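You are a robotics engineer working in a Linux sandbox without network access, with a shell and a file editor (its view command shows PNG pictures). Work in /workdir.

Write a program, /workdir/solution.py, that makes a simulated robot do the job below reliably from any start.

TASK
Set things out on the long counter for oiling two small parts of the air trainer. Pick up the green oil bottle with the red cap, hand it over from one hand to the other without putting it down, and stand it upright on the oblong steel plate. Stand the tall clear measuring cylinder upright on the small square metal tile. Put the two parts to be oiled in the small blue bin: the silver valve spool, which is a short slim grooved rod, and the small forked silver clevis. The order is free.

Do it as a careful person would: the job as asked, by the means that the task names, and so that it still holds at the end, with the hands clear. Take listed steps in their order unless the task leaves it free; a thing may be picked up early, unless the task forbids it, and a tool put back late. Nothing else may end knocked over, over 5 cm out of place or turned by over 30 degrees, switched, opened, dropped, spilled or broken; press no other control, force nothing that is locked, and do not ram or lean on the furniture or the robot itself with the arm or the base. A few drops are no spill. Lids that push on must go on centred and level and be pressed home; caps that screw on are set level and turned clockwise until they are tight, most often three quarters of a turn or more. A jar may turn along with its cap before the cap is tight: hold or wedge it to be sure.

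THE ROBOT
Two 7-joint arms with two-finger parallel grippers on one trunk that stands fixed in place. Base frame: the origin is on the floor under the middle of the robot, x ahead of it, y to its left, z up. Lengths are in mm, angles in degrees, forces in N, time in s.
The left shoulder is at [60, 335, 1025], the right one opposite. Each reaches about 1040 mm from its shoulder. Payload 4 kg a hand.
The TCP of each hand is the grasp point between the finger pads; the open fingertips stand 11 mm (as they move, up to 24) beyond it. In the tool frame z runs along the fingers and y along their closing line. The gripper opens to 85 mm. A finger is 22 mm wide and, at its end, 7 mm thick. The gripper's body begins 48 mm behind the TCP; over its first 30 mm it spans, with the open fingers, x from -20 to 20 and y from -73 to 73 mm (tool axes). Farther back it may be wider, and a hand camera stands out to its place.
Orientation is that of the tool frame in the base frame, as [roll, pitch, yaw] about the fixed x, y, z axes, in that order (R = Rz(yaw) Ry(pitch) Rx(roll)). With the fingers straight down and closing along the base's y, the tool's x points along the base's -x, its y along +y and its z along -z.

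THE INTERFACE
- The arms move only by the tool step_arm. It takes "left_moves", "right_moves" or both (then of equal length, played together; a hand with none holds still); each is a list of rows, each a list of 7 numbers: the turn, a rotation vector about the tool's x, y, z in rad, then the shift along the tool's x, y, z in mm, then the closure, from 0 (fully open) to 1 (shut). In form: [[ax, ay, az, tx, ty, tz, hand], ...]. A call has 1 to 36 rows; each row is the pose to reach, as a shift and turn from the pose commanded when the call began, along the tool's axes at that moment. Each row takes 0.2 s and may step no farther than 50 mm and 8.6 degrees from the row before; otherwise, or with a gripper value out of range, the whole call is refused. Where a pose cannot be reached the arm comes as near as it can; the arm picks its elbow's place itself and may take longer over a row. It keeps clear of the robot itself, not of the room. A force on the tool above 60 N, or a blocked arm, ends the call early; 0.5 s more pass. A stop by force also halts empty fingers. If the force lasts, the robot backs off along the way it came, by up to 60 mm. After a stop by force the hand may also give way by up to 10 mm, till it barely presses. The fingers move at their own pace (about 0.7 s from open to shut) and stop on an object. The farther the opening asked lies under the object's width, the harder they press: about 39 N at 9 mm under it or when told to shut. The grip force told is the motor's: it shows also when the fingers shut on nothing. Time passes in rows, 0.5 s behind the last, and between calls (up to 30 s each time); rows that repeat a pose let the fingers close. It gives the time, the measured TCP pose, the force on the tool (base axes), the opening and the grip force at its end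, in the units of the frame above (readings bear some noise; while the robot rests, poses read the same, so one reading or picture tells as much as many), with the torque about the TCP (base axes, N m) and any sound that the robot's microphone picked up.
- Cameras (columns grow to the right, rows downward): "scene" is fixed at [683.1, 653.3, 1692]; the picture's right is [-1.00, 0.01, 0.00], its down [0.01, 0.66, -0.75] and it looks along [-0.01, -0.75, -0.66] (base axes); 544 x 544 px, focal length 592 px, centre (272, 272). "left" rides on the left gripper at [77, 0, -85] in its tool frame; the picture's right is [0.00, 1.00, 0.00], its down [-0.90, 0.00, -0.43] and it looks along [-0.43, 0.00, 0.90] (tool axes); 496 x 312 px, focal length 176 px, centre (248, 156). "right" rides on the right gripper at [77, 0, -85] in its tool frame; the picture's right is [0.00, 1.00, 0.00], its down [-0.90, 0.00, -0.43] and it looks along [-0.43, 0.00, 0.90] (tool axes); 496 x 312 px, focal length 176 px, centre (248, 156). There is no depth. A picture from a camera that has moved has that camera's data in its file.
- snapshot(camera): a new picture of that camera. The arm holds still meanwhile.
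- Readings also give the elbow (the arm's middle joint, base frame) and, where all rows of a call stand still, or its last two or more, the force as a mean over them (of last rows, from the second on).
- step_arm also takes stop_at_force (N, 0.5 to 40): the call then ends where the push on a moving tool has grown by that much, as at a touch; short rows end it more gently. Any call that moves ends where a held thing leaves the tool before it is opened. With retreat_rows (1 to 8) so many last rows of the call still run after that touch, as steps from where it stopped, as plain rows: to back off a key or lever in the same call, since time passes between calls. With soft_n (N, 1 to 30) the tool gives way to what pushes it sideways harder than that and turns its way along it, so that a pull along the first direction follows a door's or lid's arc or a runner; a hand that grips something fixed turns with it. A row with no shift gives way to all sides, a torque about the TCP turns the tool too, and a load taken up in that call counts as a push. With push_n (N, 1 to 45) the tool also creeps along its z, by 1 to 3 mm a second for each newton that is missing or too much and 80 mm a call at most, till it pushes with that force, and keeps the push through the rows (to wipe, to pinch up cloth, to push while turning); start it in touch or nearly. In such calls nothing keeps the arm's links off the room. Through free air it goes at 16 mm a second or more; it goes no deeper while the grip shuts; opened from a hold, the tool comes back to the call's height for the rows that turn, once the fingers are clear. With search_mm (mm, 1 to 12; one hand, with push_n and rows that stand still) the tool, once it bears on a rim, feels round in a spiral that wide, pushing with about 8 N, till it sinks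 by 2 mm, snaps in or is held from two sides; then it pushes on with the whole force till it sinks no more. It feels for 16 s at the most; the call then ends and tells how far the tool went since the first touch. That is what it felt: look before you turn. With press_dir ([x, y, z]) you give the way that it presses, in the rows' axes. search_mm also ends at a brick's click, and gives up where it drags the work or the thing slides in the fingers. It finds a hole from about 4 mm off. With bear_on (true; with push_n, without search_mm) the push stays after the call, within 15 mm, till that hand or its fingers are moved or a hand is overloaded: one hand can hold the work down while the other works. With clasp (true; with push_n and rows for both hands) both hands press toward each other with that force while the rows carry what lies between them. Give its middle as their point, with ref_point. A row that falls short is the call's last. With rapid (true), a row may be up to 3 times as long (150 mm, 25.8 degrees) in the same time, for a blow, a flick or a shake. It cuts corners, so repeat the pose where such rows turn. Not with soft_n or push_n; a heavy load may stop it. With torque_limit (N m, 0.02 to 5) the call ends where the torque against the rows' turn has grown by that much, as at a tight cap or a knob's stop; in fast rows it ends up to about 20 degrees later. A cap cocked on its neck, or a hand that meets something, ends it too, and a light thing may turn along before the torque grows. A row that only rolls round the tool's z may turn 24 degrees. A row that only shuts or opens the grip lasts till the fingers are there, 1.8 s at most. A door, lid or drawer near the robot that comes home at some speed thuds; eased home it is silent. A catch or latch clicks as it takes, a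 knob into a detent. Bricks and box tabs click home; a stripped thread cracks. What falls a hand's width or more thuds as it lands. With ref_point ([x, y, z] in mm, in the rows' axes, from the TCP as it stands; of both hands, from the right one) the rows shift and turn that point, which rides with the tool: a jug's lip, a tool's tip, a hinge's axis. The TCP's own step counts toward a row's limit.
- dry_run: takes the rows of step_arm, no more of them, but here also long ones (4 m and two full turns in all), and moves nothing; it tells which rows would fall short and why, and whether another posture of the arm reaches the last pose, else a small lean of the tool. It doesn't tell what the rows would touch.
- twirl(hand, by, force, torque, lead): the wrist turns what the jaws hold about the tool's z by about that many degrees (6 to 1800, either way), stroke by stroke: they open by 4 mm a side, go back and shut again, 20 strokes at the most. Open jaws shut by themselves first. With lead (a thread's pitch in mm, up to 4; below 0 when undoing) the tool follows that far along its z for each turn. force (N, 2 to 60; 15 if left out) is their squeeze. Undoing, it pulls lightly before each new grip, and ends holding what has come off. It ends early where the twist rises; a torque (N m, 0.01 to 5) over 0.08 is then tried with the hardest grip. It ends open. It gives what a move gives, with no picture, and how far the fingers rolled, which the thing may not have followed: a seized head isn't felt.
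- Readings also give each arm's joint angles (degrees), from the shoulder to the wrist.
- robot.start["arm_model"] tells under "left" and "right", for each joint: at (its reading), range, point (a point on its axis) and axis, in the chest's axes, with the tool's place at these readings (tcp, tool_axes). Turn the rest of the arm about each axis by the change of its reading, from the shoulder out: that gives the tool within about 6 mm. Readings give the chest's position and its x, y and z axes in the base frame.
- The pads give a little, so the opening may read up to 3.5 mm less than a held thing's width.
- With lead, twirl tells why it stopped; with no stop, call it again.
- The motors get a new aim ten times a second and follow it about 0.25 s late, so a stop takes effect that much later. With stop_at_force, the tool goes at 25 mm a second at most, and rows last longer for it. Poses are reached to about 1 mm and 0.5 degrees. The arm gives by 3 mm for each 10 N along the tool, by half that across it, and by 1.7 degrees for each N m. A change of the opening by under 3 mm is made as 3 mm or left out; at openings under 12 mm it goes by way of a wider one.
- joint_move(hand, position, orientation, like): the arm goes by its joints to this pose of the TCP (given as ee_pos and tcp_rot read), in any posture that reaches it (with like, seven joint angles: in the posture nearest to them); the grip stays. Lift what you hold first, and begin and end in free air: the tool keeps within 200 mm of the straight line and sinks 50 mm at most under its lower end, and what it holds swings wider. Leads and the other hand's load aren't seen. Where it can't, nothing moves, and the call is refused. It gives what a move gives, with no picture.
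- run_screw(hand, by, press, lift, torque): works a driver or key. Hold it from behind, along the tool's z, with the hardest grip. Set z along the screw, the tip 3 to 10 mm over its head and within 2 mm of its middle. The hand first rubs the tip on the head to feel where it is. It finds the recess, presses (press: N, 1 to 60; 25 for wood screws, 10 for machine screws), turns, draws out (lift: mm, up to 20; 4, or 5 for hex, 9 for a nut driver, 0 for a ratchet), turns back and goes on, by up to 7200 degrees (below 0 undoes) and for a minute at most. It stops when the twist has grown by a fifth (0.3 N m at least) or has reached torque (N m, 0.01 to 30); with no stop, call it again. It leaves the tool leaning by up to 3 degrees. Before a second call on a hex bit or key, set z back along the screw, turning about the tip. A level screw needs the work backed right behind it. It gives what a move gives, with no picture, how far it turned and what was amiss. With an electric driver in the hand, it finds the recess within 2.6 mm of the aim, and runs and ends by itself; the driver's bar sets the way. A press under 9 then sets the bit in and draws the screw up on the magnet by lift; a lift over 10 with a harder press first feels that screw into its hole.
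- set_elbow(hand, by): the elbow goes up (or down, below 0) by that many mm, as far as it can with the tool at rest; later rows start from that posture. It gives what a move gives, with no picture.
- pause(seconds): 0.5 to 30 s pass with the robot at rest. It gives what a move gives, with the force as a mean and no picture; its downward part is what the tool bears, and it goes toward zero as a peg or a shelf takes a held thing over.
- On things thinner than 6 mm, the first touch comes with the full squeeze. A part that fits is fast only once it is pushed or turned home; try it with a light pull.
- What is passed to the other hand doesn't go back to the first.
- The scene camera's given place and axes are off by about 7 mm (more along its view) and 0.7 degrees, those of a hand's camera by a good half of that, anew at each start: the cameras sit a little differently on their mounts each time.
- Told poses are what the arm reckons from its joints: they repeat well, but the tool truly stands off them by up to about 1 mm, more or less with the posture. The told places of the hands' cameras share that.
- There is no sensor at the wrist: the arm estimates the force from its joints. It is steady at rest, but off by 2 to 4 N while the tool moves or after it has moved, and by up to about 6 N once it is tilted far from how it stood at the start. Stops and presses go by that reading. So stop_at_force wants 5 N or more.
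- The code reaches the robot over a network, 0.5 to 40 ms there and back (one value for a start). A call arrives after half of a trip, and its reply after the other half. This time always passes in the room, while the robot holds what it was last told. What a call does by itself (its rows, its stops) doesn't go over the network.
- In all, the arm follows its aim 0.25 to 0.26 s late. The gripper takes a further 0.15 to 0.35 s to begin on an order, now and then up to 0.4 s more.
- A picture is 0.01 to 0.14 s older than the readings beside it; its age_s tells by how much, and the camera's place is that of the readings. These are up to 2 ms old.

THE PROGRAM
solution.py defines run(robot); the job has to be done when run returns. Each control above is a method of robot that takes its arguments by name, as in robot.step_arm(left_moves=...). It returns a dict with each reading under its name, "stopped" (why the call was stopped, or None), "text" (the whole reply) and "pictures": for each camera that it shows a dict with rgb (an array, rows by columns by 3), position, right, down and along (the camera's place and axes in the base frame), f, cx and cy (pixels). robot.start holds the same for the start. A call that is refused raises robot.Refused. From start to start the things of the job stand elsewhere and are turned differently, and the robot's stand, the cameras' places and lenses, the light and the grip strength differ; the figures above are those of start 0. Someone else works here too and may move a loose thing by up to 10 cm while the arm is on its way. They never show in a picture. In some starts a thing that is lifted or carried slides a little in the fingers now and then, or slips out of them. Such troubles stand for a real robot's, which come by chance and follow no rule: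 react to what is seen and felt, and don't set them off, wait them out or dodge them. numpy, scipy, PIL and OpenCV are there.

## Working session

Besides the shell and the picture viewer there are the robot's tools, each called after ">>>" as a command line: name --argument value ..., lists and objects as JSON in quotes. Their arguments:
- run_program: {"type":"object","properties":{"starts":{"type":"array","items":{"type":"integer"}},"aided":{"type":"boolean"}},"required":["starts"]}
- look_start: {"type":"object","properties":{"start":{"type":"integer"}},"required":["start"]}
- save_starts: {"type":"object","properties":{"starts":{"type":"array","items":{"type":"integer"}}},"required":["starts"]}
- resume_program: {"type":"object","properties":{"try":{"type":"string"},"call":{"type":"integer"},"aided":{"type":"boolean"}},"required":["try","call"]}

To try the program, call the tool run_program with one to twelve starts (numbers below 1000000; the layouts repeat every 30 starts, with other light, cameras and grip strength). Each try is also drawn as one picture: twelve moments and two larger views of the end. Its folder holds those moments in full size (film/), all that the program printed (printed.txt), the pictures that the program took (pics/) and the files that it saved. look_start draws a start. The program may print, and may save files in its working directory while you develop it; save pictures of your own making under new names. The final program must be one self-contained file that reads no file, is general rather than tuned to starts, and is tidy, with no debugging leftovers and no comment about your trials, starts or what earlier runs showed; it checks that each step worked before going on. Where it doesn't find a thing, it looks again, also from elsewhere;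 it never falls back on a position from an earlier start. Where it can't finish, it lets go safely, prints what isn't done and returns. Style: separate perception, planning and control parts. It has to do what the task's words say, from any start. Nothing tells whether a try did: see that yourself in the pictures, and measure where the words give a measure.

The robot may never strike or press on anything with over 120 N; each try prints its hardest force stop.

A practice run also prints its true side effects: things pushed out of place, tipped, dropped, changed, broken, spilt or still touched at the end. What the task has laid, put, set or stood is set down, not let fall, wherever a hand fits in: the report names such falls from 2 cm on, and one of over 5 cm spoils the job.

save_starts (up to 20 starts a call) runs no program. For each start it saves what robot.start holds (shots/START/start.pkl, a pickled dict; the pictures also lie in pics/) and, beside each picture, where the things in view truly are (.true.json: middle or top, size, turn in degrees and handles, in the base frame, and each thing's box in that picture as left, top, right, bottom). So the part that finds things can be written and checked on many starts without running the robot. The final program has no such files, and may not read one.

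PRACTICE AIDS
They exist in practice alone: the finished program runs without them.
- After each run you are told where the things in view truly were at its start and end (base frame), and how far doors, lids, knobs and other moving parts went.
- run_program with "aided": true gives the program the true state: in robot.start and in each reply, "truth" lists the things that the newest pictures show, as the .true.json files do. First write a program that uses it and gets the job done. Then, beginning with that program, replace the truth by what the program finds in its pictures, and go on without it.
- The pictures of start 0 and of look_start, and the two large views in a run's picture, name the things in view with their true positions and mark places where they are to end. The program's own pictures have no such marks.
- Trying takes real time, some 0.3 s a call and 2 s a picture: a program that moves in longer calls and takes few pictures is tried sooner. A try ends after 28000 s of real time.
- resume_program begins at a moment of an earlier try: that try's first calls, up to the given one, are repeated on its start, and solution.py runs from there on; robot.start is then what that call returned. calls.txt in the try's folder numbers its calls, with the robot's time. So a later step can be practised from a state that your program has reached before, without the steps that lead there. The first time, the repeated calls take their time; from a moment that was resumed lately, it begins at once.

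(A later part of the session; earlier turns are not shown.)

>>> run_program --starts '[110,111,112,113,114,115,116,117,118,119]' --aided true

```text
start 110: the program ran to its end; ended at 454 s after 355 calls; force stops 0; side effects: none; picture: runs/027_start110/film.png
truly, at the start (base frame, mm): air tool oil can middle [718.0, -565.0, 985.0], turned 84.0 degrees; steel slide plate middle [828.0, -169.0, 906.0], turned 120.0 degrees; measuring cylinder middle [582.0, -346.0, 985.0], turned 100.0 degrees; polished metal tile middle [759.0, -33.0, 904.0], turned -68.0 degrees; valve spool middle [879.0, 320.0, 983.0], turned -90.0 degrees; bin blue top [521.0, 44.0, 903.0], turned -161.0 degrees; rod clevis middle [720.0, -236.0, 910.0], turned 65.0 degrees; parts bin middle [521.0, 44.0, 925.0], turned -161.0 degrees
truly, at the end (base frame, mm): air tool oil can middle [821.0, -159.0, 997.0], turned -160.0 degrees; steel slide plate middle [828.0, -169.0, 906.0], turned 120.0 degrees; measuring cylinder middle [759.0, -33.0, 994.0], turned 102.0 degrees; polished metal tile middle [759.0, -33.0, 904.0], turned -68.0 degrees; valve spool middle [511.0, 48.0, 911.0], turned -116.0 degrees; bin blue top [521.0, 44.0, 903.0], turned -161.0 degrees; rod clevis middle [550.0, 27.0, 913.0], turned 65.0 degrees; counter reset button middle [753.0, 470.0, 1108.0], slid to -0.0 (shut 0.0, open 5.0); relay box stop button middle [753.0, 525.0, 1108.0], slid to -0.0 (shut 0.0, open 5.0)
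truly, parts that move: counter reset button slides from 0 (shut) to 5 (open) mm: -0 at the start, -0 to -0 on the way, -0 at the end; relay box stop button slides from 0 (shut) to 5 (open) mm: -0 at the start, -0 to -0 on the way, -0 at the end; relay box start button slides from 0 (shut) to 5 (open) mm: -0 at the start, -0 to -0 on the way, -0 at the end; relay box power switch turns from 0 (shut) to 90 (open) degrees: 0 at the start, 0 to 0 on the way, 0 at the end; air trainer valve lever turns from -28 (shut) to 28 (open) degrees: -28 at the start, -28 to -28 on the way, -28 at the end; fourth cupboard right door turns from 0 (shut) to 100 (open) degrees: 0 at the start, 0 to 0 on the way, 0 at the end
17 bottle r -1 
128 cylinder l 36 
175 clevis r 25 
  call 190 moved clevis [59.5 79.1 12. ]
  call 190 WRONG clevis [144.6 118.9  12. ] tilt 0
Planning anew: the clevis isn't where it was.
194 spool l 5 
288 clevis r 22 
calls 356 looks 71 cpu 187

start 111: the program ran to its end; ended at 374 s after 341 calls; force stops 0; side effects: none; picture: runs/027_start111/film.png
truly, at the start (base frame, mm): air tool oil can middle [690.0, -450.0, 985.0], turned 32.0 degrees; steel slide plate middle [773.0, -266.0, 906.0], turned -122.0 degrees; measuring cylinder middle [645.0, -94.0, 985.0], turned -17.0 degrees; polished metal tile middle [660.0, 105.0, 904.0], turned 179.0 degrees; valve spool middle [780.0, 236.0, 983.0], turned -90.0 degrees; bin blue top [525.0, 191.0, 903.0], turned -4.0 degrees; rod clevis middle [516.0, -325.0, 910.0], turned -26.0 degrees; parts bin middle [525.0, 191.0, 925.0], turned -4.0 degrees; power supply box middle [776.0, 237.0, 937.0], turned -98.0 degrees
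truly, at the end (base frame, mm): air tool oil can middle [779.0, -258.0, 997.0], turned 131.0 degrees; steel slide plate middle [773.0, -266.0, 906.0], turned -122.0 degrees; measuring cylinder middle [664.0, 104.0, 994.0], turned -4.0 degrees; polished metal tile middle [660.0, 105.0, 904.0], turned 179.0 degrees; valve spool middle [503.0, 174.0, 911.0], turned -51.0 degrees; bin blue top [525.0, 191.0, 903.0], turned -4.0 degrees; rod clevis middle [542.0, 200.0, 913.0], turned -48.0 degrees; counter reset button middle [703.0, 470.0, 1108.0], slid to -0.0 (shut 0.0, open 5.0); relay box stop button middle [703.0, 525.0, 1108.0], slid to -0.0 (shut 0.0, open 5.0); parts bin middle [525.0, 191.0, 925.0], turned -4.0 degrees; relay box start button middle [703.0, 580.0, 1108.0], slid to -0.0 (shut 0.0, open 5.0)
truly, parts that move: counter reset button slides from 0 (shut) to 5 (open) mm: -0 at the start, -0 to -0 on the way, -0 at the end; relay box stop button slides from 0 (shut) to 5 (open) mm: -0 at the start, -0 to -0 on the way, -0 at the end; relay box start button slides from 0 (shut) to 5 (open) mm: -0 at the start, -0 to -0 on the way, -0 at the end; fourth cupboard right door turns from 0 (shut) to 100 (open) degrees: 0 at the start, 0 to 0 on the way, 0 at the end; fourth cupboard left door turns from 0 (shut) to 100 (open) degrees: 0 at the start, 0 to 0 on the way, 0 at the end
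17 cylinder l 35 
  call 53 slid cylinder to 148
Planning anew: the load has slid too far in the left hand.
74 bottle r -2 
173 cylinder l 34 
208 clevis r 19 
268 spool l 1 
  call 336 moved spool [-15.8 -10.1   0. ]
calls 342 looks 70 cpu 126

start 112: the program ran to its end; ended at 388 s after 351 calls; force stops 0; side effects: none; picture: runs/027_start112/film.png
truly, at the start (base frame, mm): air tool oil can middle [595.0, -648.0, 985.0], turned -13.0 degrees; steel slide plate middle [695.0, -383.0, 906.0], turned -115.0 degrees; measuring cylinder middle [649.0, -89.0, 985.0], turned -69.0 degrees; polished metal tile middle [661.0, -249.0, 904.0], turned -22.0 degrees; valve spool middle [780.0, 196.0, 983.0], turned -90.0 degrees; bin blue top [480.0, -53.0, 903.0], turned 8.0 degrees; rod clevis middle [582.0, -153.0, 910.0], turned -104.0 degrees; parts bin middle [480.0, -53.0, 925.0], turned 8.0 degrees; power supply box middle [776.0, 196.0, 937.0], turned -98.0 degrees
truly, at the end (base frame, mm): air tool oil can middle [696.0, -383.0, 997.0], turned -47.0 degrees; steel slide plate middle [695.0, -383.0, 906.0], turned -115.0 degrees; measuring cylinder middle [660.0, -250.0, 994.0], turned -77.0 degrees; polished metal tile middle [661.0, -249.0, 904.0], turned -22.0 degrees; valve spool middle [453.0, -58.0, 911.0], turned -84.0 degrees; bin blue top [480.0, -53.0, 903.0], turned 8.0 degrees; rod clevis middle [493.0, -48.0, 913.0], turned -129.0 degrees; counter reset button middle [703.0, 420.0, 1108.0], slid to -0.0 (shut 0.0, open 5.0); relay box stop button middle [703.0, 475.0, 1108.0], slid to -0.0 (shut 0.0, open 5.0); relay box start button middle [703.0, 530.0, 1108.0], slid to -0.0 (shut 0.0, open 5.0); relay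 box power switch middle [709.0, 610.0, 1148.0], turned to 0.0 degrees (shut 0.0, open 90.0)
truly, parts that move: counter reset button slides from 0 (shut) to 5 (open) mm: -0 at the start, -0 to -0 on the way, -0 at the end; relay box stop button slides from 0 (shut) to 5 (open) mm: -0 at the start, -0 to -0 on the way, -0 at the end; relay box start button slides from 0 (shut) to 5 (open) mm: -0 at the start, -0 to -0 on the way, -0 at the end; relay box power switch turns from 0 (shut) to 90 (open) degrees: 0 at the start, 0 to 0 on the way, 0 at the end
17 bottle r 15 aside
59 bottle l 15 
  call 94 moved bin [-12.5  -7.5   0. ]
  call 94 WRONG bin [-13.4  -9.4   0. ] tilt 0
  call 110 moved bin [11.5  7.9  0. ]
151 cylinder l 36 
207 clevis r 21 
276 spool l -0 
calls 352 looks 71 cpu 127

start 113: the program ran to its end; ended at 396 s after 440 calls; force stops 0; side effects: none; picture: runs/027_start113/film.png
truly, at the start (base frame, mm): air tool oil can middle [809.0, -312.0, 985.0], turned -20.0 degrees; steel slide plate middle [691.0, -91.0, 906.0], turned 47.0 degrees; measuring cylinder middle [562.0, -178.0, 985.0], turned -34.0 degrees; polished metal tile middle [687.0, 201.0, 904.0], turned -14.0 degrees; valve spool middle [746.0, 370.0, 983.0], turned -90.0 degrees; bin blue top [480.0, 155.0, 903.0], turned 57.0 degrees; rod clevis middle [643.0, 95.0, 910.0], turned -130.0 degrees; parts bin middle [480.0, 155.0, 925.0], turned 57.0 degrees
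truly, at the end (base frame, mm): air tool oil can middle [689.0, -92.0, 997.0], turned 45.0 degrees; steel slide plate middle [691.0, -91.0, 906.0], turned 47.0 degrees; measuring cylinder middle [686.0, 202.0, 994.0], turned -30.0 degrees; polished metal tile middle [687.0, 201.0, 904.0], turned -14.0 degrees; valve spool middle [463.0, 132.0, 911.0], turned 146.0 degrees; bin blue top [479.0, 155.0, 903.0], turned 57.0 degrees; rod clevis middle [493.0, 164.0, 913.0], turned -170.0 degrees; counter reset button middle [703.0, 520.0, 1108.0], slid to -0.0 (shut 0.0, open 5.0); parts bin middle [479.0, 155.0, 925.0], turned 57.0 degrees; relay box stop button middle [703.0, 575.0, 1108.0], slid to -0.0 (shut 0.0, open 5.0); relay box start button middle [703.0, 630.0, 1108.0], slid to -0.0 (shut 0.0, open 5.0)
truly, parts that move: counter reset button slides from 0 (shut) to 5 (open) mm: -0 at the start, -0 to -0 on the way, -0 at the end; relay box stop button slides from 0 (shut) to 5 (open) mm: -0 at the start, -0 to -0 on the way, -0 at the end; relay box start button slides from 0 (shut) to 5 (open) mm: -0 at the start, -0 to -0 on the way, -0 at the end; fourth cupboard left door turns from 0 (shut) to 100 (open) degrees: 0 at the start, 0 to 0 on the way, 0 at the end
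17 bottle r 19 
104 clevis l 25 
166 cylinder l 35 
217 spool l 3 
  call 226 moved bin [ -0.6 -11.5   0. ]
  call 226 WRONG bin [ -0.8 -13.6   0. ] tilt 0
  call 249 WRONG bin [-5.2 -6.   0. ] tilt 0
Planning anew: the bin has moved, so the spool may hang lower than reckoned.
  call 263 moved bin [4.6 8.9 0. ]
266 spool l 9 
  call 274 WRONG spool [-5.6 -3.6  0. ] tilt 0
Trying again: the left hand meets something in the bin with the spool.
  call 436 WRONG spool [3.6 5.8 0. ] tilt 15
calls 441 looks 97 cpu 146

start 114: the program ran to its end; ended at 325 s after 317 calls; force stops 0; side effects: none; picture: runs/027_start114/film.png
truly, at the start (base frame, mm): air tool oil can middle [545.0, -267.0, 985.0], turned 179.0 degrees; steel slide plate middle [881.0, -305.0, 906.0], turned 37.0 degrees; measuring cylinder middle [715.0, -135.0, 985.0], turned 45.0 degrees; polished metal tile middle [888.0, 131.0, 904.0], turned -5.0 degrees; valve spool middle [839.0, 370.0, 983.0], turned -90.0 degrees; bin blue top [671.0, 165.0, 903.0], turned -92.0 degrees; rod clevis middle [476.0, -184.0, 910.0], turned -40.0 degrees; parts bin middle [671.0, 165.0, 925.0], turned -92.0 degrees
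truly, at the end (base frame, mm): air tool oil can middle [884.0, -309.0, 997.0], turned 103.0 degrees; steel slide plate middle [881.0, -305.0, 906.0], turned 37.0 degrees; measuring cylinder middle [890.0, 132.0, 994.0], turned 45.0 degrees; polished metal tile middle [888.0, 131.0, 904.0], turned -5.0 degrees; valve spool middle [650.0, 166.0, 911.0], turned -90.0 degrees; bin blue top [671.0, 165.0, 903.0], turned -92.0 degrees; rod clevis middle [688.0, 160.0, 913.0], turned -46.0 degrees; counter reset button middle [703.0, 520.0, 1108.0], slid to -0.0 (shut 0.0, open 5.0); relay box stop button middle [703.0, 575.0, 1108.0], slid to -0.0 (shut 0.0, open 5.0); relay box start button middle [703.0, 630.0, 1108.0], slid to -0.0 (shut 0.0, open 5.0)
truly, parts that move: counter reset button slides from 0 (shut) to 5 (open) mm: -0 at the start, -0 to -0 on the way, -0 at the end; relay box stop button slides from 0 (shut) to 5 (open) mm: -0 at the start, -0 to -0 on the way, -0 at the end; relay box start button slides from 0 (shut) to 5 (open) mm: -0 at the start, -0 to -0 on the way, -0 at the end; air motor lever turns from -28 (shut) to 28 (open) degrees: 0 at the start, 0 to 0 on the way, 0 at the end; shock absorber rod slides from 0 (shut) to 23 (open) mm: -0 at the start, -0 to -0 on the way, -0 at the end; fourth cupboard right door turns from 0 (shut) to 100 (open) degrees: 0 at the start, 0 to 0 on the way, 0 at the end
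  find WRONG supply [6.5 5.1 0.5]
17 bottle l 18 
108 cylinder l 36 
161 clevis l 27 
  call 178 moved clevis [15.1 66.4  0. ]
Planning anew: the clevis isn't where it was.
182 clevis l 21 
239 spool l 6 
calls 318 looks 67 cpu 111

start 115: the program ran to its end; ended at 1325 s after 727 calls; force stops 0; side effects: cylinder glass tipped; picture: runs/027_start115/film.png
truly, at the start (base frame, mm): air tool oil can middle [534.0, -395.0, 985.0], turned 69.0 degrees; steel slide plate middle [886.0, -221.0, 906.0], turned -129.0 degrees; measuring cylinder middle [583.0, -234.0, 985.0], turned 15.0 degrees; polished metal tile middle [855.0, -49.0, 904.0], turned -98.0 degrees; valve spool middle [875.0, 270.0, 983.0], turned -90.0 degrees; bin blue top [482.0, -80.0, 903.0], turned 71.0 degrees; rod clevis middle [700.0, -21.0, 910.0], turned -58.0 degrees; parts bin middle [482.0, -80.0, 925.0], turned 71.0 degrees
truly, at the end (base frame, mm): air tool oil can middle [886.0, -221.0, 997.0], turned 29.0 degrees; steel slide plate middle [886.0, -221.0, 906.0], turned -129.0 degrees; measuring cylinder middle [695.0, -137.0, 925.0], turned -166.0 degrees; polished metal tile middle [855.0, -49.0, 904.0], turned -98.0 degrees; valve spool middle [459.0, -73.0, 911.0], turned 68.0 degrees; bin blue top [482.0, -81.0, 903.0], turned 71.0 degrees; rod clevis middle [487.0, -94.0, 913.0], turned -65.0 degrees; counter reset button middle [703.0, 420.0, 1108.0], slid to -0.0 (shut 0.0, open 5.0); relay box stop button middle [703.0, 475.0, 1108.0], slid to -0.0 (shut 0.0, open 5.0); relay box start button middle [703.0, 530.0, 1108.0], slid to -0.0 (shut 0.0, open 5.0); relay box power switch middle [709.0, 610.0, 1148.0], turned to 0.0 degrees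 (shut 0.0, open 90.0)
truly, parts that move: counter reset button slides from 0 (shut) to 5 (open) mm: -0 at the start, -0 to -0 on the way, -0 at the end; relay box stop button slides from 0 (shut) to 5 (open) mm: -0 at the start, -0 to -0 on the way, -0 at the end; relay box start button slides from 0 (shut) to 5 (open) mm: -0 at the start, -0 to -0 on the way, -0 at the end; relay box power switch turns from 0 (shut) to 90 (open) degrees: 0 at the start, 0 to 0 on the way, 0 at the end; air trainer valve lever turns from -28 (shut) to 28 (open) degrees: -28 at the start, -28 to -28 on the way, -28 at the end
G spool [  10.9 -784.   -75. ] tilt 0
  call 461 moved tile [21.6 37.5  0. ]
  call 465 moved valve [18.8 19.9  0. ]
  call 465 moved bottle [21.4 31.9  0. ]
Planning anew: the bottle isn't where it was.
468 cylinder r 30 aside
  call 477 moved valve [-18.6 -19.5   0. ]
  call 481 moved supply [-54.5  82.6   0. ]
  call 481 moved bottle [-18.4 -31.2   0. ]
  call 488 moved tile [-22.2 -37.9   0. ]
  call 496 moved plate [-18.6 -34.2   0. ]
  call 496 WRONG plate [-18.2 -32.9   0. ] tilt 0
  call 500 moved plate [18.6 30.8  0. ]
Planning anew: the right hand has no free way for the cylinder.
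Trying again: the right hand has no free way for the cylinder.
Trying again: the right hand has no free way for the cylinder.
  find WRONG cylinder [351.  511.5  60. ]
535 bottle r 36 
  call 539 WRONG cylinder [351.  511.5  60. ] tilt 89
  call 543 moved tile [22.2 38.5  0. ]
  call 547 moved valve [18.4 18.8  0. ]
  call 547 moved bottle [21.2 31.   0. ]
Planning anew: the bottle isn't where it was.
  call 555 moved valve [-18.5 -10.6   0. ]
  call 555 moved tile [-21.9 -38.    0. ]
  call 555 moved bottle [-21.8 -30.9   0. ]
  NOT FOUND spool
  find WRONG cylinder [367.1 523.6  60. ]
590 bottle r 36 
  call 594 WRONG cylinder [367.1 523.6  60. ] tilt 89
  call 598 moved supply [-24.9 -58.9   0. ]
  call 598 moved tile [22.2 38.4  0. ]
  call 598 moved bottle [22.  31.9  0. ]
Planning anew: the bottle isn't where it was.
  call 605 moved tile [-22.2 -38.5   0. ]
  call 605 moved bottle [-21.6 -32.1   0. ]
605 bottle r 33 
  call 609 moved valve [-19.4 -18.8   0. ]
  call 609 moved spool [-23.8 -49.    0. ]
  call 609 WRONG spool [-24.4 -49.9   0. ] tilt 0
  call 617 moved tile [22.5 45.4  0. ]
  call 617 moved bottle [21.4 31.8  0. ]
  call 617 WRONG tile [0.6 7.9 0.5] tilt 0
Planning anew: the bottle isn't where it was.
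620 spool l -34 
  call 634 moved supply [24.  59.2  0. ]
  call 634 moved bottle [-21.6 -31.6   0. ]
  call 638 moved spool [23.5 49.4  0. ]
Planning anew: the spool isn't where it was.
  call 642 moved plate [-18.2 -30.8   0. ]
642 spool l -33 
  call 650 moved tile [-22.1 -45.4   0. ]
  call 650 WRONG tile [-21.5 -37.5   0.5] tilt 0
  call 657 moved cylinder [-14.8  -9.1   0. ]
  call 657 WRONG cylinder [352.4 514.5  60. ] tilt 89
  call 661 moved tile [22.5 38.   0. ]
  call 665 moved supply [-24.  -59.2   0. ]
  call 665 moved tile [-22.9 -37.9   0. ]
Not done: the cylinder isn't known to be set out on or in the tile.
calls 728 looks 134 cpu 801

start 116: the program ran to its end; ended at 361 s after 326 calls; force stops 0; side effects: none; picture: runs/027_start116/film.png
truly, at the start (base frame, mm): air tool oil can middle [627.0, -597.0, 985.0], turned -46.0 degrees; steel slide plate middle [689.0, -300.0, 906.0], turned 63.0 degrees; measuring cylinder middle [552.0, -145.0, 985.0], turned -134.0 degrees; polished metal tile middle [774.0, 37.0, 904.0], turned 89.0 degrees; valve spool middle [907.0, 270.0, 983.0], turned -90.0 degrees; bin blue top [648.0, 16.0, 903.0], turned 98.0 degrees; rod clevis middle [455.0, -79.0, 910.0], turned 52.0 degrees; parts bin middle [648.0, 16.0, 925.0], turned 98.0 degrees; counter reset button middle [703.0, 420.0, 1108.0], slid to -0.0 (shut 0.0, open 5.0); relay box stop button middle [703.0, 475.0, 1108.0], slid to -0.0 (shut 0.0, open 5.0)
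truly, at the end (base frame, mm): air tool oil can middle [687.0, -299.0, 997.0], turned 64.0 degrees; steel slide plate middle [689.0, -300.0, 906.0], turned 63.0 degrees; measuring cylinder middle [774.0, 37.0, 994.0], turned -113.0 degrees; polished metal tile middle [774.0, 37.0, 904.0], turned 89.0 degrees; valve spool middle [630.0, 11.0, 911.0], turned -81.0 degrees; bin blue top [648.0, 16.0, 903.0], turned 98.0 degrees; rod clevis middle [665.0, 22.0, 913.0], turned 54.0 degrees; counter reset button middle [703.0, 420.0, 1108.0], slid to -0.0 (shut 0.0, open 5.0); relay box stop button middle [703.0, 475.0, 1108.0], slid to -0.0 (shut 0.0, open 5.0); relay box start button middle [703.0, 530.0, 1108.0], slid to -0.0 (shut 0.0, open 5.0); relay box power switch middle [709.0, 610.0, 1148.0], turned to 0.0 degrees (shut 0.0, open 90.0)
truly, parts that move: counter reset button slides from 0 (shut) to 5 (open) mm: -0 at the start, -0 to -0 on the way, -0 at the end; relay box stop button slides from 0 (shut) to 5 (open) mm: -0 at the start, -0 to -0 on the way, -0 at the end; relay box start button slides from 0 (shut) to 5 (open) mm: -0 at the start, -0 to -0 on the way, -0 at the end; relay box power switch turns from 0 (shut) to 90 (open) degrees: 0 at the start, 0 to 0 on the way, 0 at the end
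17 cylinder l 36 
68 bottle r 8 
173 clevis r 34 
234 spool l -4 
calls 327 looks 67 cpu 130

start 117: the program ran to its end; ended at 411 s after 375 calls; force stops 0; side effects: none; picture: runs/027_start117/film.png
truly, at the start (base frame, mm): air tool oil can middle [504.0, -423.0, 985.0], turned 121.0 degrees; steel slide plate middle [779.0, -100.0, 906.0], turned 66.0 degrees; measuring cylinder middle [543.0, -306.0, 985.0], turned -50.0 degrees; polished metal tile middle [751.0, 43.0, 904.0], turned 103.0 degrees; valve spool middle [691.0, 320.0, 983.0], turned -90.0 degrees; bin blue top [489.0, 184.0, 903.0], turned 108.0 degrees; rod clevis middle [535.0, -12.0, 910.0], turned 72.0 degrees; parts bin middle [489.0, 184.0, 925.0], turned 108.0 degrees
truly, at the end (base frame, mm): air tool oil can middle [781.0, -101.0, 997.0], turned 111.0 degrees; steel slide plate middle [779.0, -100.0, 906.0], turned 66.0 degrees; measuring cylinder middle [751.0, 43.0, 994.0], turned -50.0 degrees; polished metal tile middle [751.0, 43.0, 904.0], turned 103.0 degrees; valve spool middle [496.0, 193.0, 911.0], turned -29.0 degrees; bin blue top [489.0, 184.0, 903.0], turned 108.0 degrees; rod clevis middle [483.0, 175.0, 913.0], turned 152.0 degrees; counter reset button middle [703.0, 470.0, 1108.0], slid to -0.0 (shut 0.0, open 5.0); parts bin middle [489.0, 184.0, 925.0], turned 108.0 degrees; relay box stop button middle [703.0, 525.0, 1108.0], slid to -0.0 (shut 0.0, open 5.0); relay box start button middle [703.0, 580.0, 1108.0], slid to -0.0 (shut 0.0, open 5.0); power supply box middle [687.0, 320.0, 937.0], turned -98.0 degrees
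truly, parts that move: counter reset button slides from 0 (shut) to 5 (open) mm: -0 at the start, -0 to -0 on the way, -0 at the end; relay box stop button slides from 0 (shut) to 5 (open) mm: -0 at the start, -0 to -0 on the way, -0 at the end; relay box start button slides from 0 (shut) to 5 (open) mm: -0 at the start, -0 to -0 on the way, -0 at the end; air motor lever turns from -28 (shut) to 28 (open) degrees: 0 at the start, 0 to 0 on the way, 0 at the end; fourth cupboard left door turns from 0 (shut) to 100 (open) degrees: 0 at the start, 0 to 0 on the way, 0 at the end
17 cylinder l 36 
72 bottle l 19 
  call 104 slid bottle to 144
Planning anew: the load has slid too far in the left hand.
  call 113 moved bottle [-7.9 -4.4  0. ]
116 bottle l 49 
203 clevis l 21 
  call 220 moved clevis [ 7.  54.2  0. ]
Planning anew: the clevis isn't where it was.
224 clevis l 21 
293 spool l 4 
calls 376 looks 80 cpu 180

start 118: the program ran to its end; ended at 505 s after 407 calls; force stops 0; side effects: none; picture: runs/027_start118/film.png
truly, at the start (base frame, mm): air tool oil can middle [534.0, -459.0, 985.0], turned 13.0 degrees; steel slide plate middle [882.0, -409.0, 906.0], turned -3.0 degrees; measuring cylinder middle [482.0, -235.0, 985.0], turned -150.0 degrees; polished metal tile middle [613.0, -229.0, 904.0], turned 77.0 degrees; valve spool middle [780.0, 198.0, 983.0], turned -90.0 degrees; bin blue top [465.0, 174.0, 903.0], turned -120.0 degrees; rod clevis middle [617.0, -353.0, 910.0], turned -86.0 degrees; parts bin middle [465.0, 174.0, 925.0], turned -120.0 degrees; power supply box middle [776.0, 198.0, 937.0], turned -98.0 degrees
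truly, at the end (base frame, mm): air tool oil can middle [884.0, -410.0, 997.0], turned -62.0 degrees; steel slide plate middle [882.0, -409.0, 906.0], turned -3.0 degrees; measuring cylinder middle [611.0, -228.0, 994.0], turned -148.0 degrees; polished metal tile middle [613.0, -229.0, 904.0], turned 77.0 degrees; valve spool middle [453.0, 156.0, 911.0], turned -29.0 degrees; bin blue top [465.0, 174.0, 903.0], turned -120.0 degrees; rod clevis middle [466.0, 191.0, 913.0], turned -75.0 degrees; parts bin middle [465.0, 174.0, 925.0], turned -120.0 degrees; relay box stop button middle [703.0, 525.0, 1108.0], slid to -0.0 (shut 0.0, open 5.0); relay box start button middle [703.0, 580.0, 1108.0], slid to -0.0 (shut 0.0, open 5.0)
truly, parts that move: relay box stop button slides from 0 (shut) to 5 (open) mm: -0 at the start, -0 to -0 on the way, -0 at the end; relay box start button slides from 0 (shut) to 5 (open) mm: -0 at the start, -0 to -0 on the way, -0 at the end; fourth cupboard left door turns from 0 (shut) to 100 (open) degrees: 0 at the start, 0 to 0 on the way, 0 at the end; counter reset button slides from 0 (shut) to 5 (open) mm: -0 at the start, -0 to -0 on the way, -0 at the end; air motor lever turns from -28 (shut) to 28 (open) degrees: 0 at the start, 0 to 0 on the way, 0 at the end
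17 clevis r 33 
Planning anew: the right hand has no hold of the clevis.
59 clevis r 33 
129 cylinder l 36 
  call 176 WRONG cylinder [ 2.9 -2.9  4.4] tilt 1
185 bottle l 13 
279 spool l 7 
  call 305 step_arm stopped in row 13 (left hand): the held thing left the tool; the commanded pose is now the
Planning anew: the left hand has no hold of the spool.
330 spool l 22 
calls 408 looks 76 cpu 189

start 119: the program ran to its end; ended at 366 s after 316 calls; force stops 0; side effects: none; picture: runs/027_start119/film.png
truly, at the start (base frame, mm): air tool oil can middle [483.0, -514.0, 985.0], turned -38.0 degrees; steel slide plate middle [659.0, -230.0, 906.0], turned 52.0 degrees; measuring cylinder middle [527.0, -214.0, 985.0], turned -69.0 degrees; polished metal tile middle [693.0, 114.0, 904.0], turned 134.0 degrees; valve spool middle [672.0, 270.0, 983.0], turned -90.0 degrees; bin blue top [494.0, 171.0, 903.0], turned 53.0 degrees; rod clevis middle [487.0, -83.0, 910.0], turned 75.0 degrees; parts bin middle [494.0, 171.0, 925.0], turned 53.0 degrees; power supply box middle [668.0, 271.0, 937.0], turned -98.0 degrees
truly, at the end (base frame, mm): air tool oil can middle [660.0, -230.0, 997.0], turned 174.0 degrees; steel slide plate middle [659.0, -230.0, 906.0], turned 52.0 degrees; measuring cylinder middle [693.0, 115.0, 994.0], turned -39.0 degrees; polished metal tile middle [693.0, 114.0, 904.0], turned 134.0 degrees; valve spool middle [504.0, 170.0, 911.0], turned -81.0 degrees; bin blue top [494.0, 171.0, 903.0], turned 53.0 degrees; rod clevis middle [478.0, 167.0, 913.0], turned 105.0 degrees; counter reset button middle [703.0, 420.0, 1108.0], slid to -0.0 (shut 0.0, open 5.0); relay box stop button middle [703.0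, 475.0, 1108.0], slid to -0.0 (shut 0.0, open 5.0); relay box start button middle [703.0, 530.0, 1108.0], slid to -0.0 (shut 0.0, open 5.0); parts bin middle [494.0, 171.0, 925.0], turned 53.0 degrees; power supply box middle [668.0, 271.0, 937.0], turned -98.0 degrees; valve body middle [672.0, -530.0, 917.0], turned -90.0 degrees
truly, parts that move: counter reset button slides from 0 (shut) to 5 (open) mm: -0 at the start, -0 to -0 on the way, -0 at the end; relay box stop button slides from 0 (shut) to 5 (open) mm: -0 at the start, -0 to -0 on the way, -0 at the end; relay box start button slides from 0 (shut) to 5 (open) mm: -0 at the start, -0 to -0 on the way, -0 at the end; relay box power switch turns from 0 (shut) to 90 (open) degrees: 0 at the start, 0 to 0 on the way, 0 at the end; fourth cupboard left door turns from 0 (shut) to 100 (open) degrees: 0 at the start, 0 to 0 on the way, 0 at the end
17 cylinder l 36 
68 bottle r 19 
180 clevis l 18 
250 spool l 10 
calls 317 looks 66 cpu 142
```

```bash
cd /workdir/dev; ls; wc -l parts/*; cat /workdir/runs/027_start115/printed.txt | head -150
```

```text
_sol.py
base.py
binlog.py
build.py
corr.py
crops.py
cross.py
data.py
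e1.py
e2.py
e3.py
e4.py
e5.py
e6.py
ed.py
gaps.py
grips.py
heights.py
inhand.pkl
inhand_pic.py
jumps.py
k2.py
kin.py
kin2.py
lint.py
looks.py
losses.py
m0.png
m1.png
mk_hands.py
montage.py
ortho.py
parts
parts_ctx6
parts_ctx7
resume.py
rim.py
show.py
sketch.py
slack.py
slides.py
slides2.py
state.py
t19.py
t_bin.py
t_bin2.py
t_cal.py
t_cues.py
t_end.py
t_find.py
t_follow.py
t_gate.py
t_green.py
t_hand.py
t_hands.py
t_hands2.py
t_hands3.py
t_hands4.py
t_inhand.py
t_inhand2.py
t_inhand3.py
t_part.py
t_plan.py
t_profile.py
t_rank.py
t_replay.py
t_surv.py
t_surv2.py
t_surv3.py
t_tight.py
t_track.py
t_track2.py
t_v.py
t_why.py
thing_pic.py
tilts.py
truth.py
   182 parts/00_head.py
   275 parts/10_perception.py
   190 parts/15_search.py
   104 parts/17_world.py
   879 parts/20_planning.py
   475 parts/30_control.py
    66 parts/90_truth.py
     6 parts/91_survey.py
  2177 total
  NOT FOUND spool
35 cylinder l 36 
  call 40 moved supply [-25.4 -59.2   0. ]
  call 40 moved tile [-21.1 -38.1   0. ]
  call 40 WRONG tile [-21.6 -37.5   0.5] tilt 0
  call 44 moved spool [-24. -49.   0.]
  call 44 WRONG spool [-24.4 -49.9   0. ] tilt 0
  call 60 moved clevis [-11.1 -25.9   0. ]
  call 60 WRONG clevis [-10.5 -24.9   0. ] tilt 0
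  call 79 moved plate [-21.4 -29.9   0. ]
  call 79 WRONG plate [-21.5 -29.4   0. ] tilt 0
  call 87 moved bottle [-13.5 -24.    0. ]
  call 87 WRONG bottle [-13.9 -24.1   0. ] tilt 0
  call 94 moved tile [22.6 37.9  0. ]
  call 94 WRONG cylinder [83.2 73.3 69. ] tilt 89
94 bottle l 19 
  call 99 moved bottle [14.  24.8  0. ]
  call 99 moved tile [-22.6 -37.8   0. ]
  call 99 WRONG cylinder [106.2  65.3  69. ] tilt 89
Planning anew: the bottle isn't where it was.
102 bottle l 19 
  call 129 moved valve [-19.6 -18.4   0. ]
  call 159 moved clevis [110.1 -64.    9. ]
  call 159 WRONG clevis [ 99.6 -88.9   9. ] tilt 0
  call 163 slid bottle to 52
  call 163 WRONG bottle [ -0.1  -0.3 -16.2] tilt 0
  call 167 moved cylinder [-37.5 100.1  -9. ]
  call 167 WRONG cylinder [ 68.6 165.4  60. ] tilt 89
  call 171 moved tile [23.  38.5  0. ]
  call 183 slid bottle to 65
  call 183 WRONG bottle [ -1.7  -0.7 -29.9] tilt 1
  call 191 moved plate [20.6 28.4  0. ]
  call 191 moved clevis [  26.2 -132.     3. ]
  call 191 WRONG clevis [ 125.9 -220.9   12. ] tilt 0
191 cylinder r 18 
  call 196 moved clevis [49.2 71.5  0. ]
  call 196 WRONG clevis [ 175.1 -149.4   12. ] tilt 0
  call 200 moved supply [26.6 59.   0. ]
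  call 200 moved bottle [-21.9 -30.5   0. ]
  call 200 WRONG bottle [-21.5 -30.6   0. ] tilt 0
Planning anew: the cylinder isn't seen from close by.
  find WRONG cylinder [364.6 520.9   0. ]
223 clevis r -34 
  call 228 moved supply [-26.1 -58.    0. ]
  call 228 moved tile [-21.4 -38.2   0. ]
  call 228 WRONG cylinder [364.6 520.9   0. ] tilt 89
  call 232 moved valve [18.8 18.1  0. ]
  call 232 moved supply [-57.1  82.4   0. ]
  call 232 moved tile [21.5 41.   0. ]
  call 232 moved clevis [-61.2 110.2  -3. ]
  call 232 moved bottle [20.4 30.5  0. ]
  call 232 WRONG clevis [113.9 -39.1   9. ] tilt 0
Planning anew: the clevis isn't where it was.
235 clevis r -18 
  call 239 moved valve [-19.4 -18.1   0. ]
  call 239 moved bottle [-19.8 -30.2   0. ]
Planning anew: the clevis isn't seen from close by.
267 bottle r 36 
  call 271 moved tile [-21.9 -37.    0. ]
  call 275 moved tile [22.4 38.   0. ]
  call 275 moved bottle [21.6 31.6  0. ]
Planning anew: the bottle isn't where it was.
278 bottle r 36 
308 clevis l 23 
  call 315 moved tile [-22.  -38.6   0. ]
  call 315 moved bottle [-21.7 -30.8   0. ]
  call 319 moved supply [ 78.8 -25.4   0. ]
  call 323 moved tile [22.9 38.   0. ]
  call 327 moved supply [-21.9 -57.2   0. ]
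  call 358 moved tile [-22.  -38.5   0. ]
380 bottle r 36 
  call 389 moved tile [21.9 38.5  0. ]
  call 393 moved valve [19.9 18.4  0. ]
  call 393 moved bottle [21.9 31.4  0. ]
Planning anew: the bottle isn't where it was.
396 spool l -34 
  call 403 moved tile [-22.1 -38.9   0. ]
  call 411 moved spool [ 58.9  87.  -75. ]
  call 411 moved bottle [-21.8 -31.6   0. ]
  call 411 WRONG spool [ 34.5  37.1 -75. ] tilt 0
Planning anew: the spool isn't where it was.
414 bottle r 36 
  call 424 moved tile [22.1 38.4  0. ]
  call 428 moved bottle [21.8 31.1  0. ]
Planning anew: the bottle isn't where it was.
  call 436 moved valve [-19.1 -19.    0. ]
  call 436 moved tile [-22.1 -38.    0. ]
  call 436 moved bottle [-21.9 -31.    0. ]
  find WRONG spool [  22.9 -800.4  -75. ]
453 bottle r 36 
  call 457 moved spool [-12.   16.4   0. ]
  call 457 WRONG spool [  10.9 -784.   -75. ] tilt 0
  call 461 moved tile [21.6 37.5  0. ]
  call 465 moved valve [18.8 19.9  0. ]
  call 465 moved bottle [21.4 31.9  0. ]
Planning anew: the bottle isn't where it was.
468 cylinder r 30 aside
  call 477 moved valve [-18.6 -19.5   0. ]
  call 481 moved supply [-54.5  82.6   0. ]
  call 481 moved bottle [-18.4 -31.2   0. ]
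  call 488 moved tile [-22.2 -37.9   0. ]
  call 496 moved plate [-18.6 -34.2   0. ]
  call 496 WRONG plate [-18.2 -32.9   0. ] tilt 0
  call 500 moved plate [18.6 30.8  0. ]
Planning anew: the right hand has no free way for the cylinder.
Trying again: the right hand has no free way for the cylinder.
Trying again: the right hand has no free way for the cylinder.
  find WRONG cylinder [351.  511.5  60. ]
535 bottle r 36 
  call 539 WRONG cylinder [351.  511.5  60. ] tilt 89
  call 543 moved tile [22.2 38.5  0. ]
  call 547 moved valve [18.4 18.8  0. ]
  call 547 moved bottle [21.2 31.   0. ]
Planning anew: the bottle isn't where it was.
  call 555 moved valve [-18.5 -10.6   0. ]
  call 555 moved tile [-21.9 -38.    0. ]
  call 555 moved bottle [-21.8 -30.9   0. ]
  NOT FOUND spool
  find WRONG cylinder [367.1 523.6  60. ]
590 bottle r 36 
  call 594 WRONG cylinder [367.1 523.6  60. ] tilt 89
  call 598 moved supply [-24.9 -58.9   0. ]
  call 598 moved tile [22.2 38.4  0. ]
  call 598 moved bottle [22.  31.9  0. ]
Planning anew: the bottle isn't where it was.
  call 605 moved tile [-22.2 -38.5   0. ]
  call 605 moved bottle [-21.6 -32.1   0. ]
605 bottle r 33 
  call 609 moved valve [-19.4 -18.8   0. ]
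  call 609 moved spool [-23.8 -49.    0. ]
  call 609 WRONG spool [-24.4 -49.9   0. ] tilt 0
  call 617 moved tile [22.5 45.4  0. ]
  call 617 moved bottle [21.4 31.8  0. ]
  call 617 WRONG tile [0.6 7.9 0.5] tilt 0
Planning anew: the bottle isn't where it was.
620 spool l -34 
  call 634 moved supply [24.  59.2  0. ]
  call 634 moved bottle [-21.6 -31.6   0. ]
  call 638 moved spool [23.5 49.4  0. ]
Planning anew: the spool isn't where it was.
  call 642 moved plate [-18.2 -30.8   0. ]
642 spool l -33 
  call 650 moved tile [-22.1 -45.4   0. ]
  call 650 WRONG tile [-21.5 -37.5   0.5] tilt 0
  call 657 moved cylinder [-14.8  -9.1   0. ]
  call 657 WRONG cylinder [352.4 514.5  60. ] tilt 89
  call 661 moved tile [22.5 38.   0. ]
  call 665 moved supply [-24.  -59.2   0. ]
  call 665 moved tile [-22.9 -37.9   0. ]
Not done: the cylinder isn't known to be set out on or in the tile.
```

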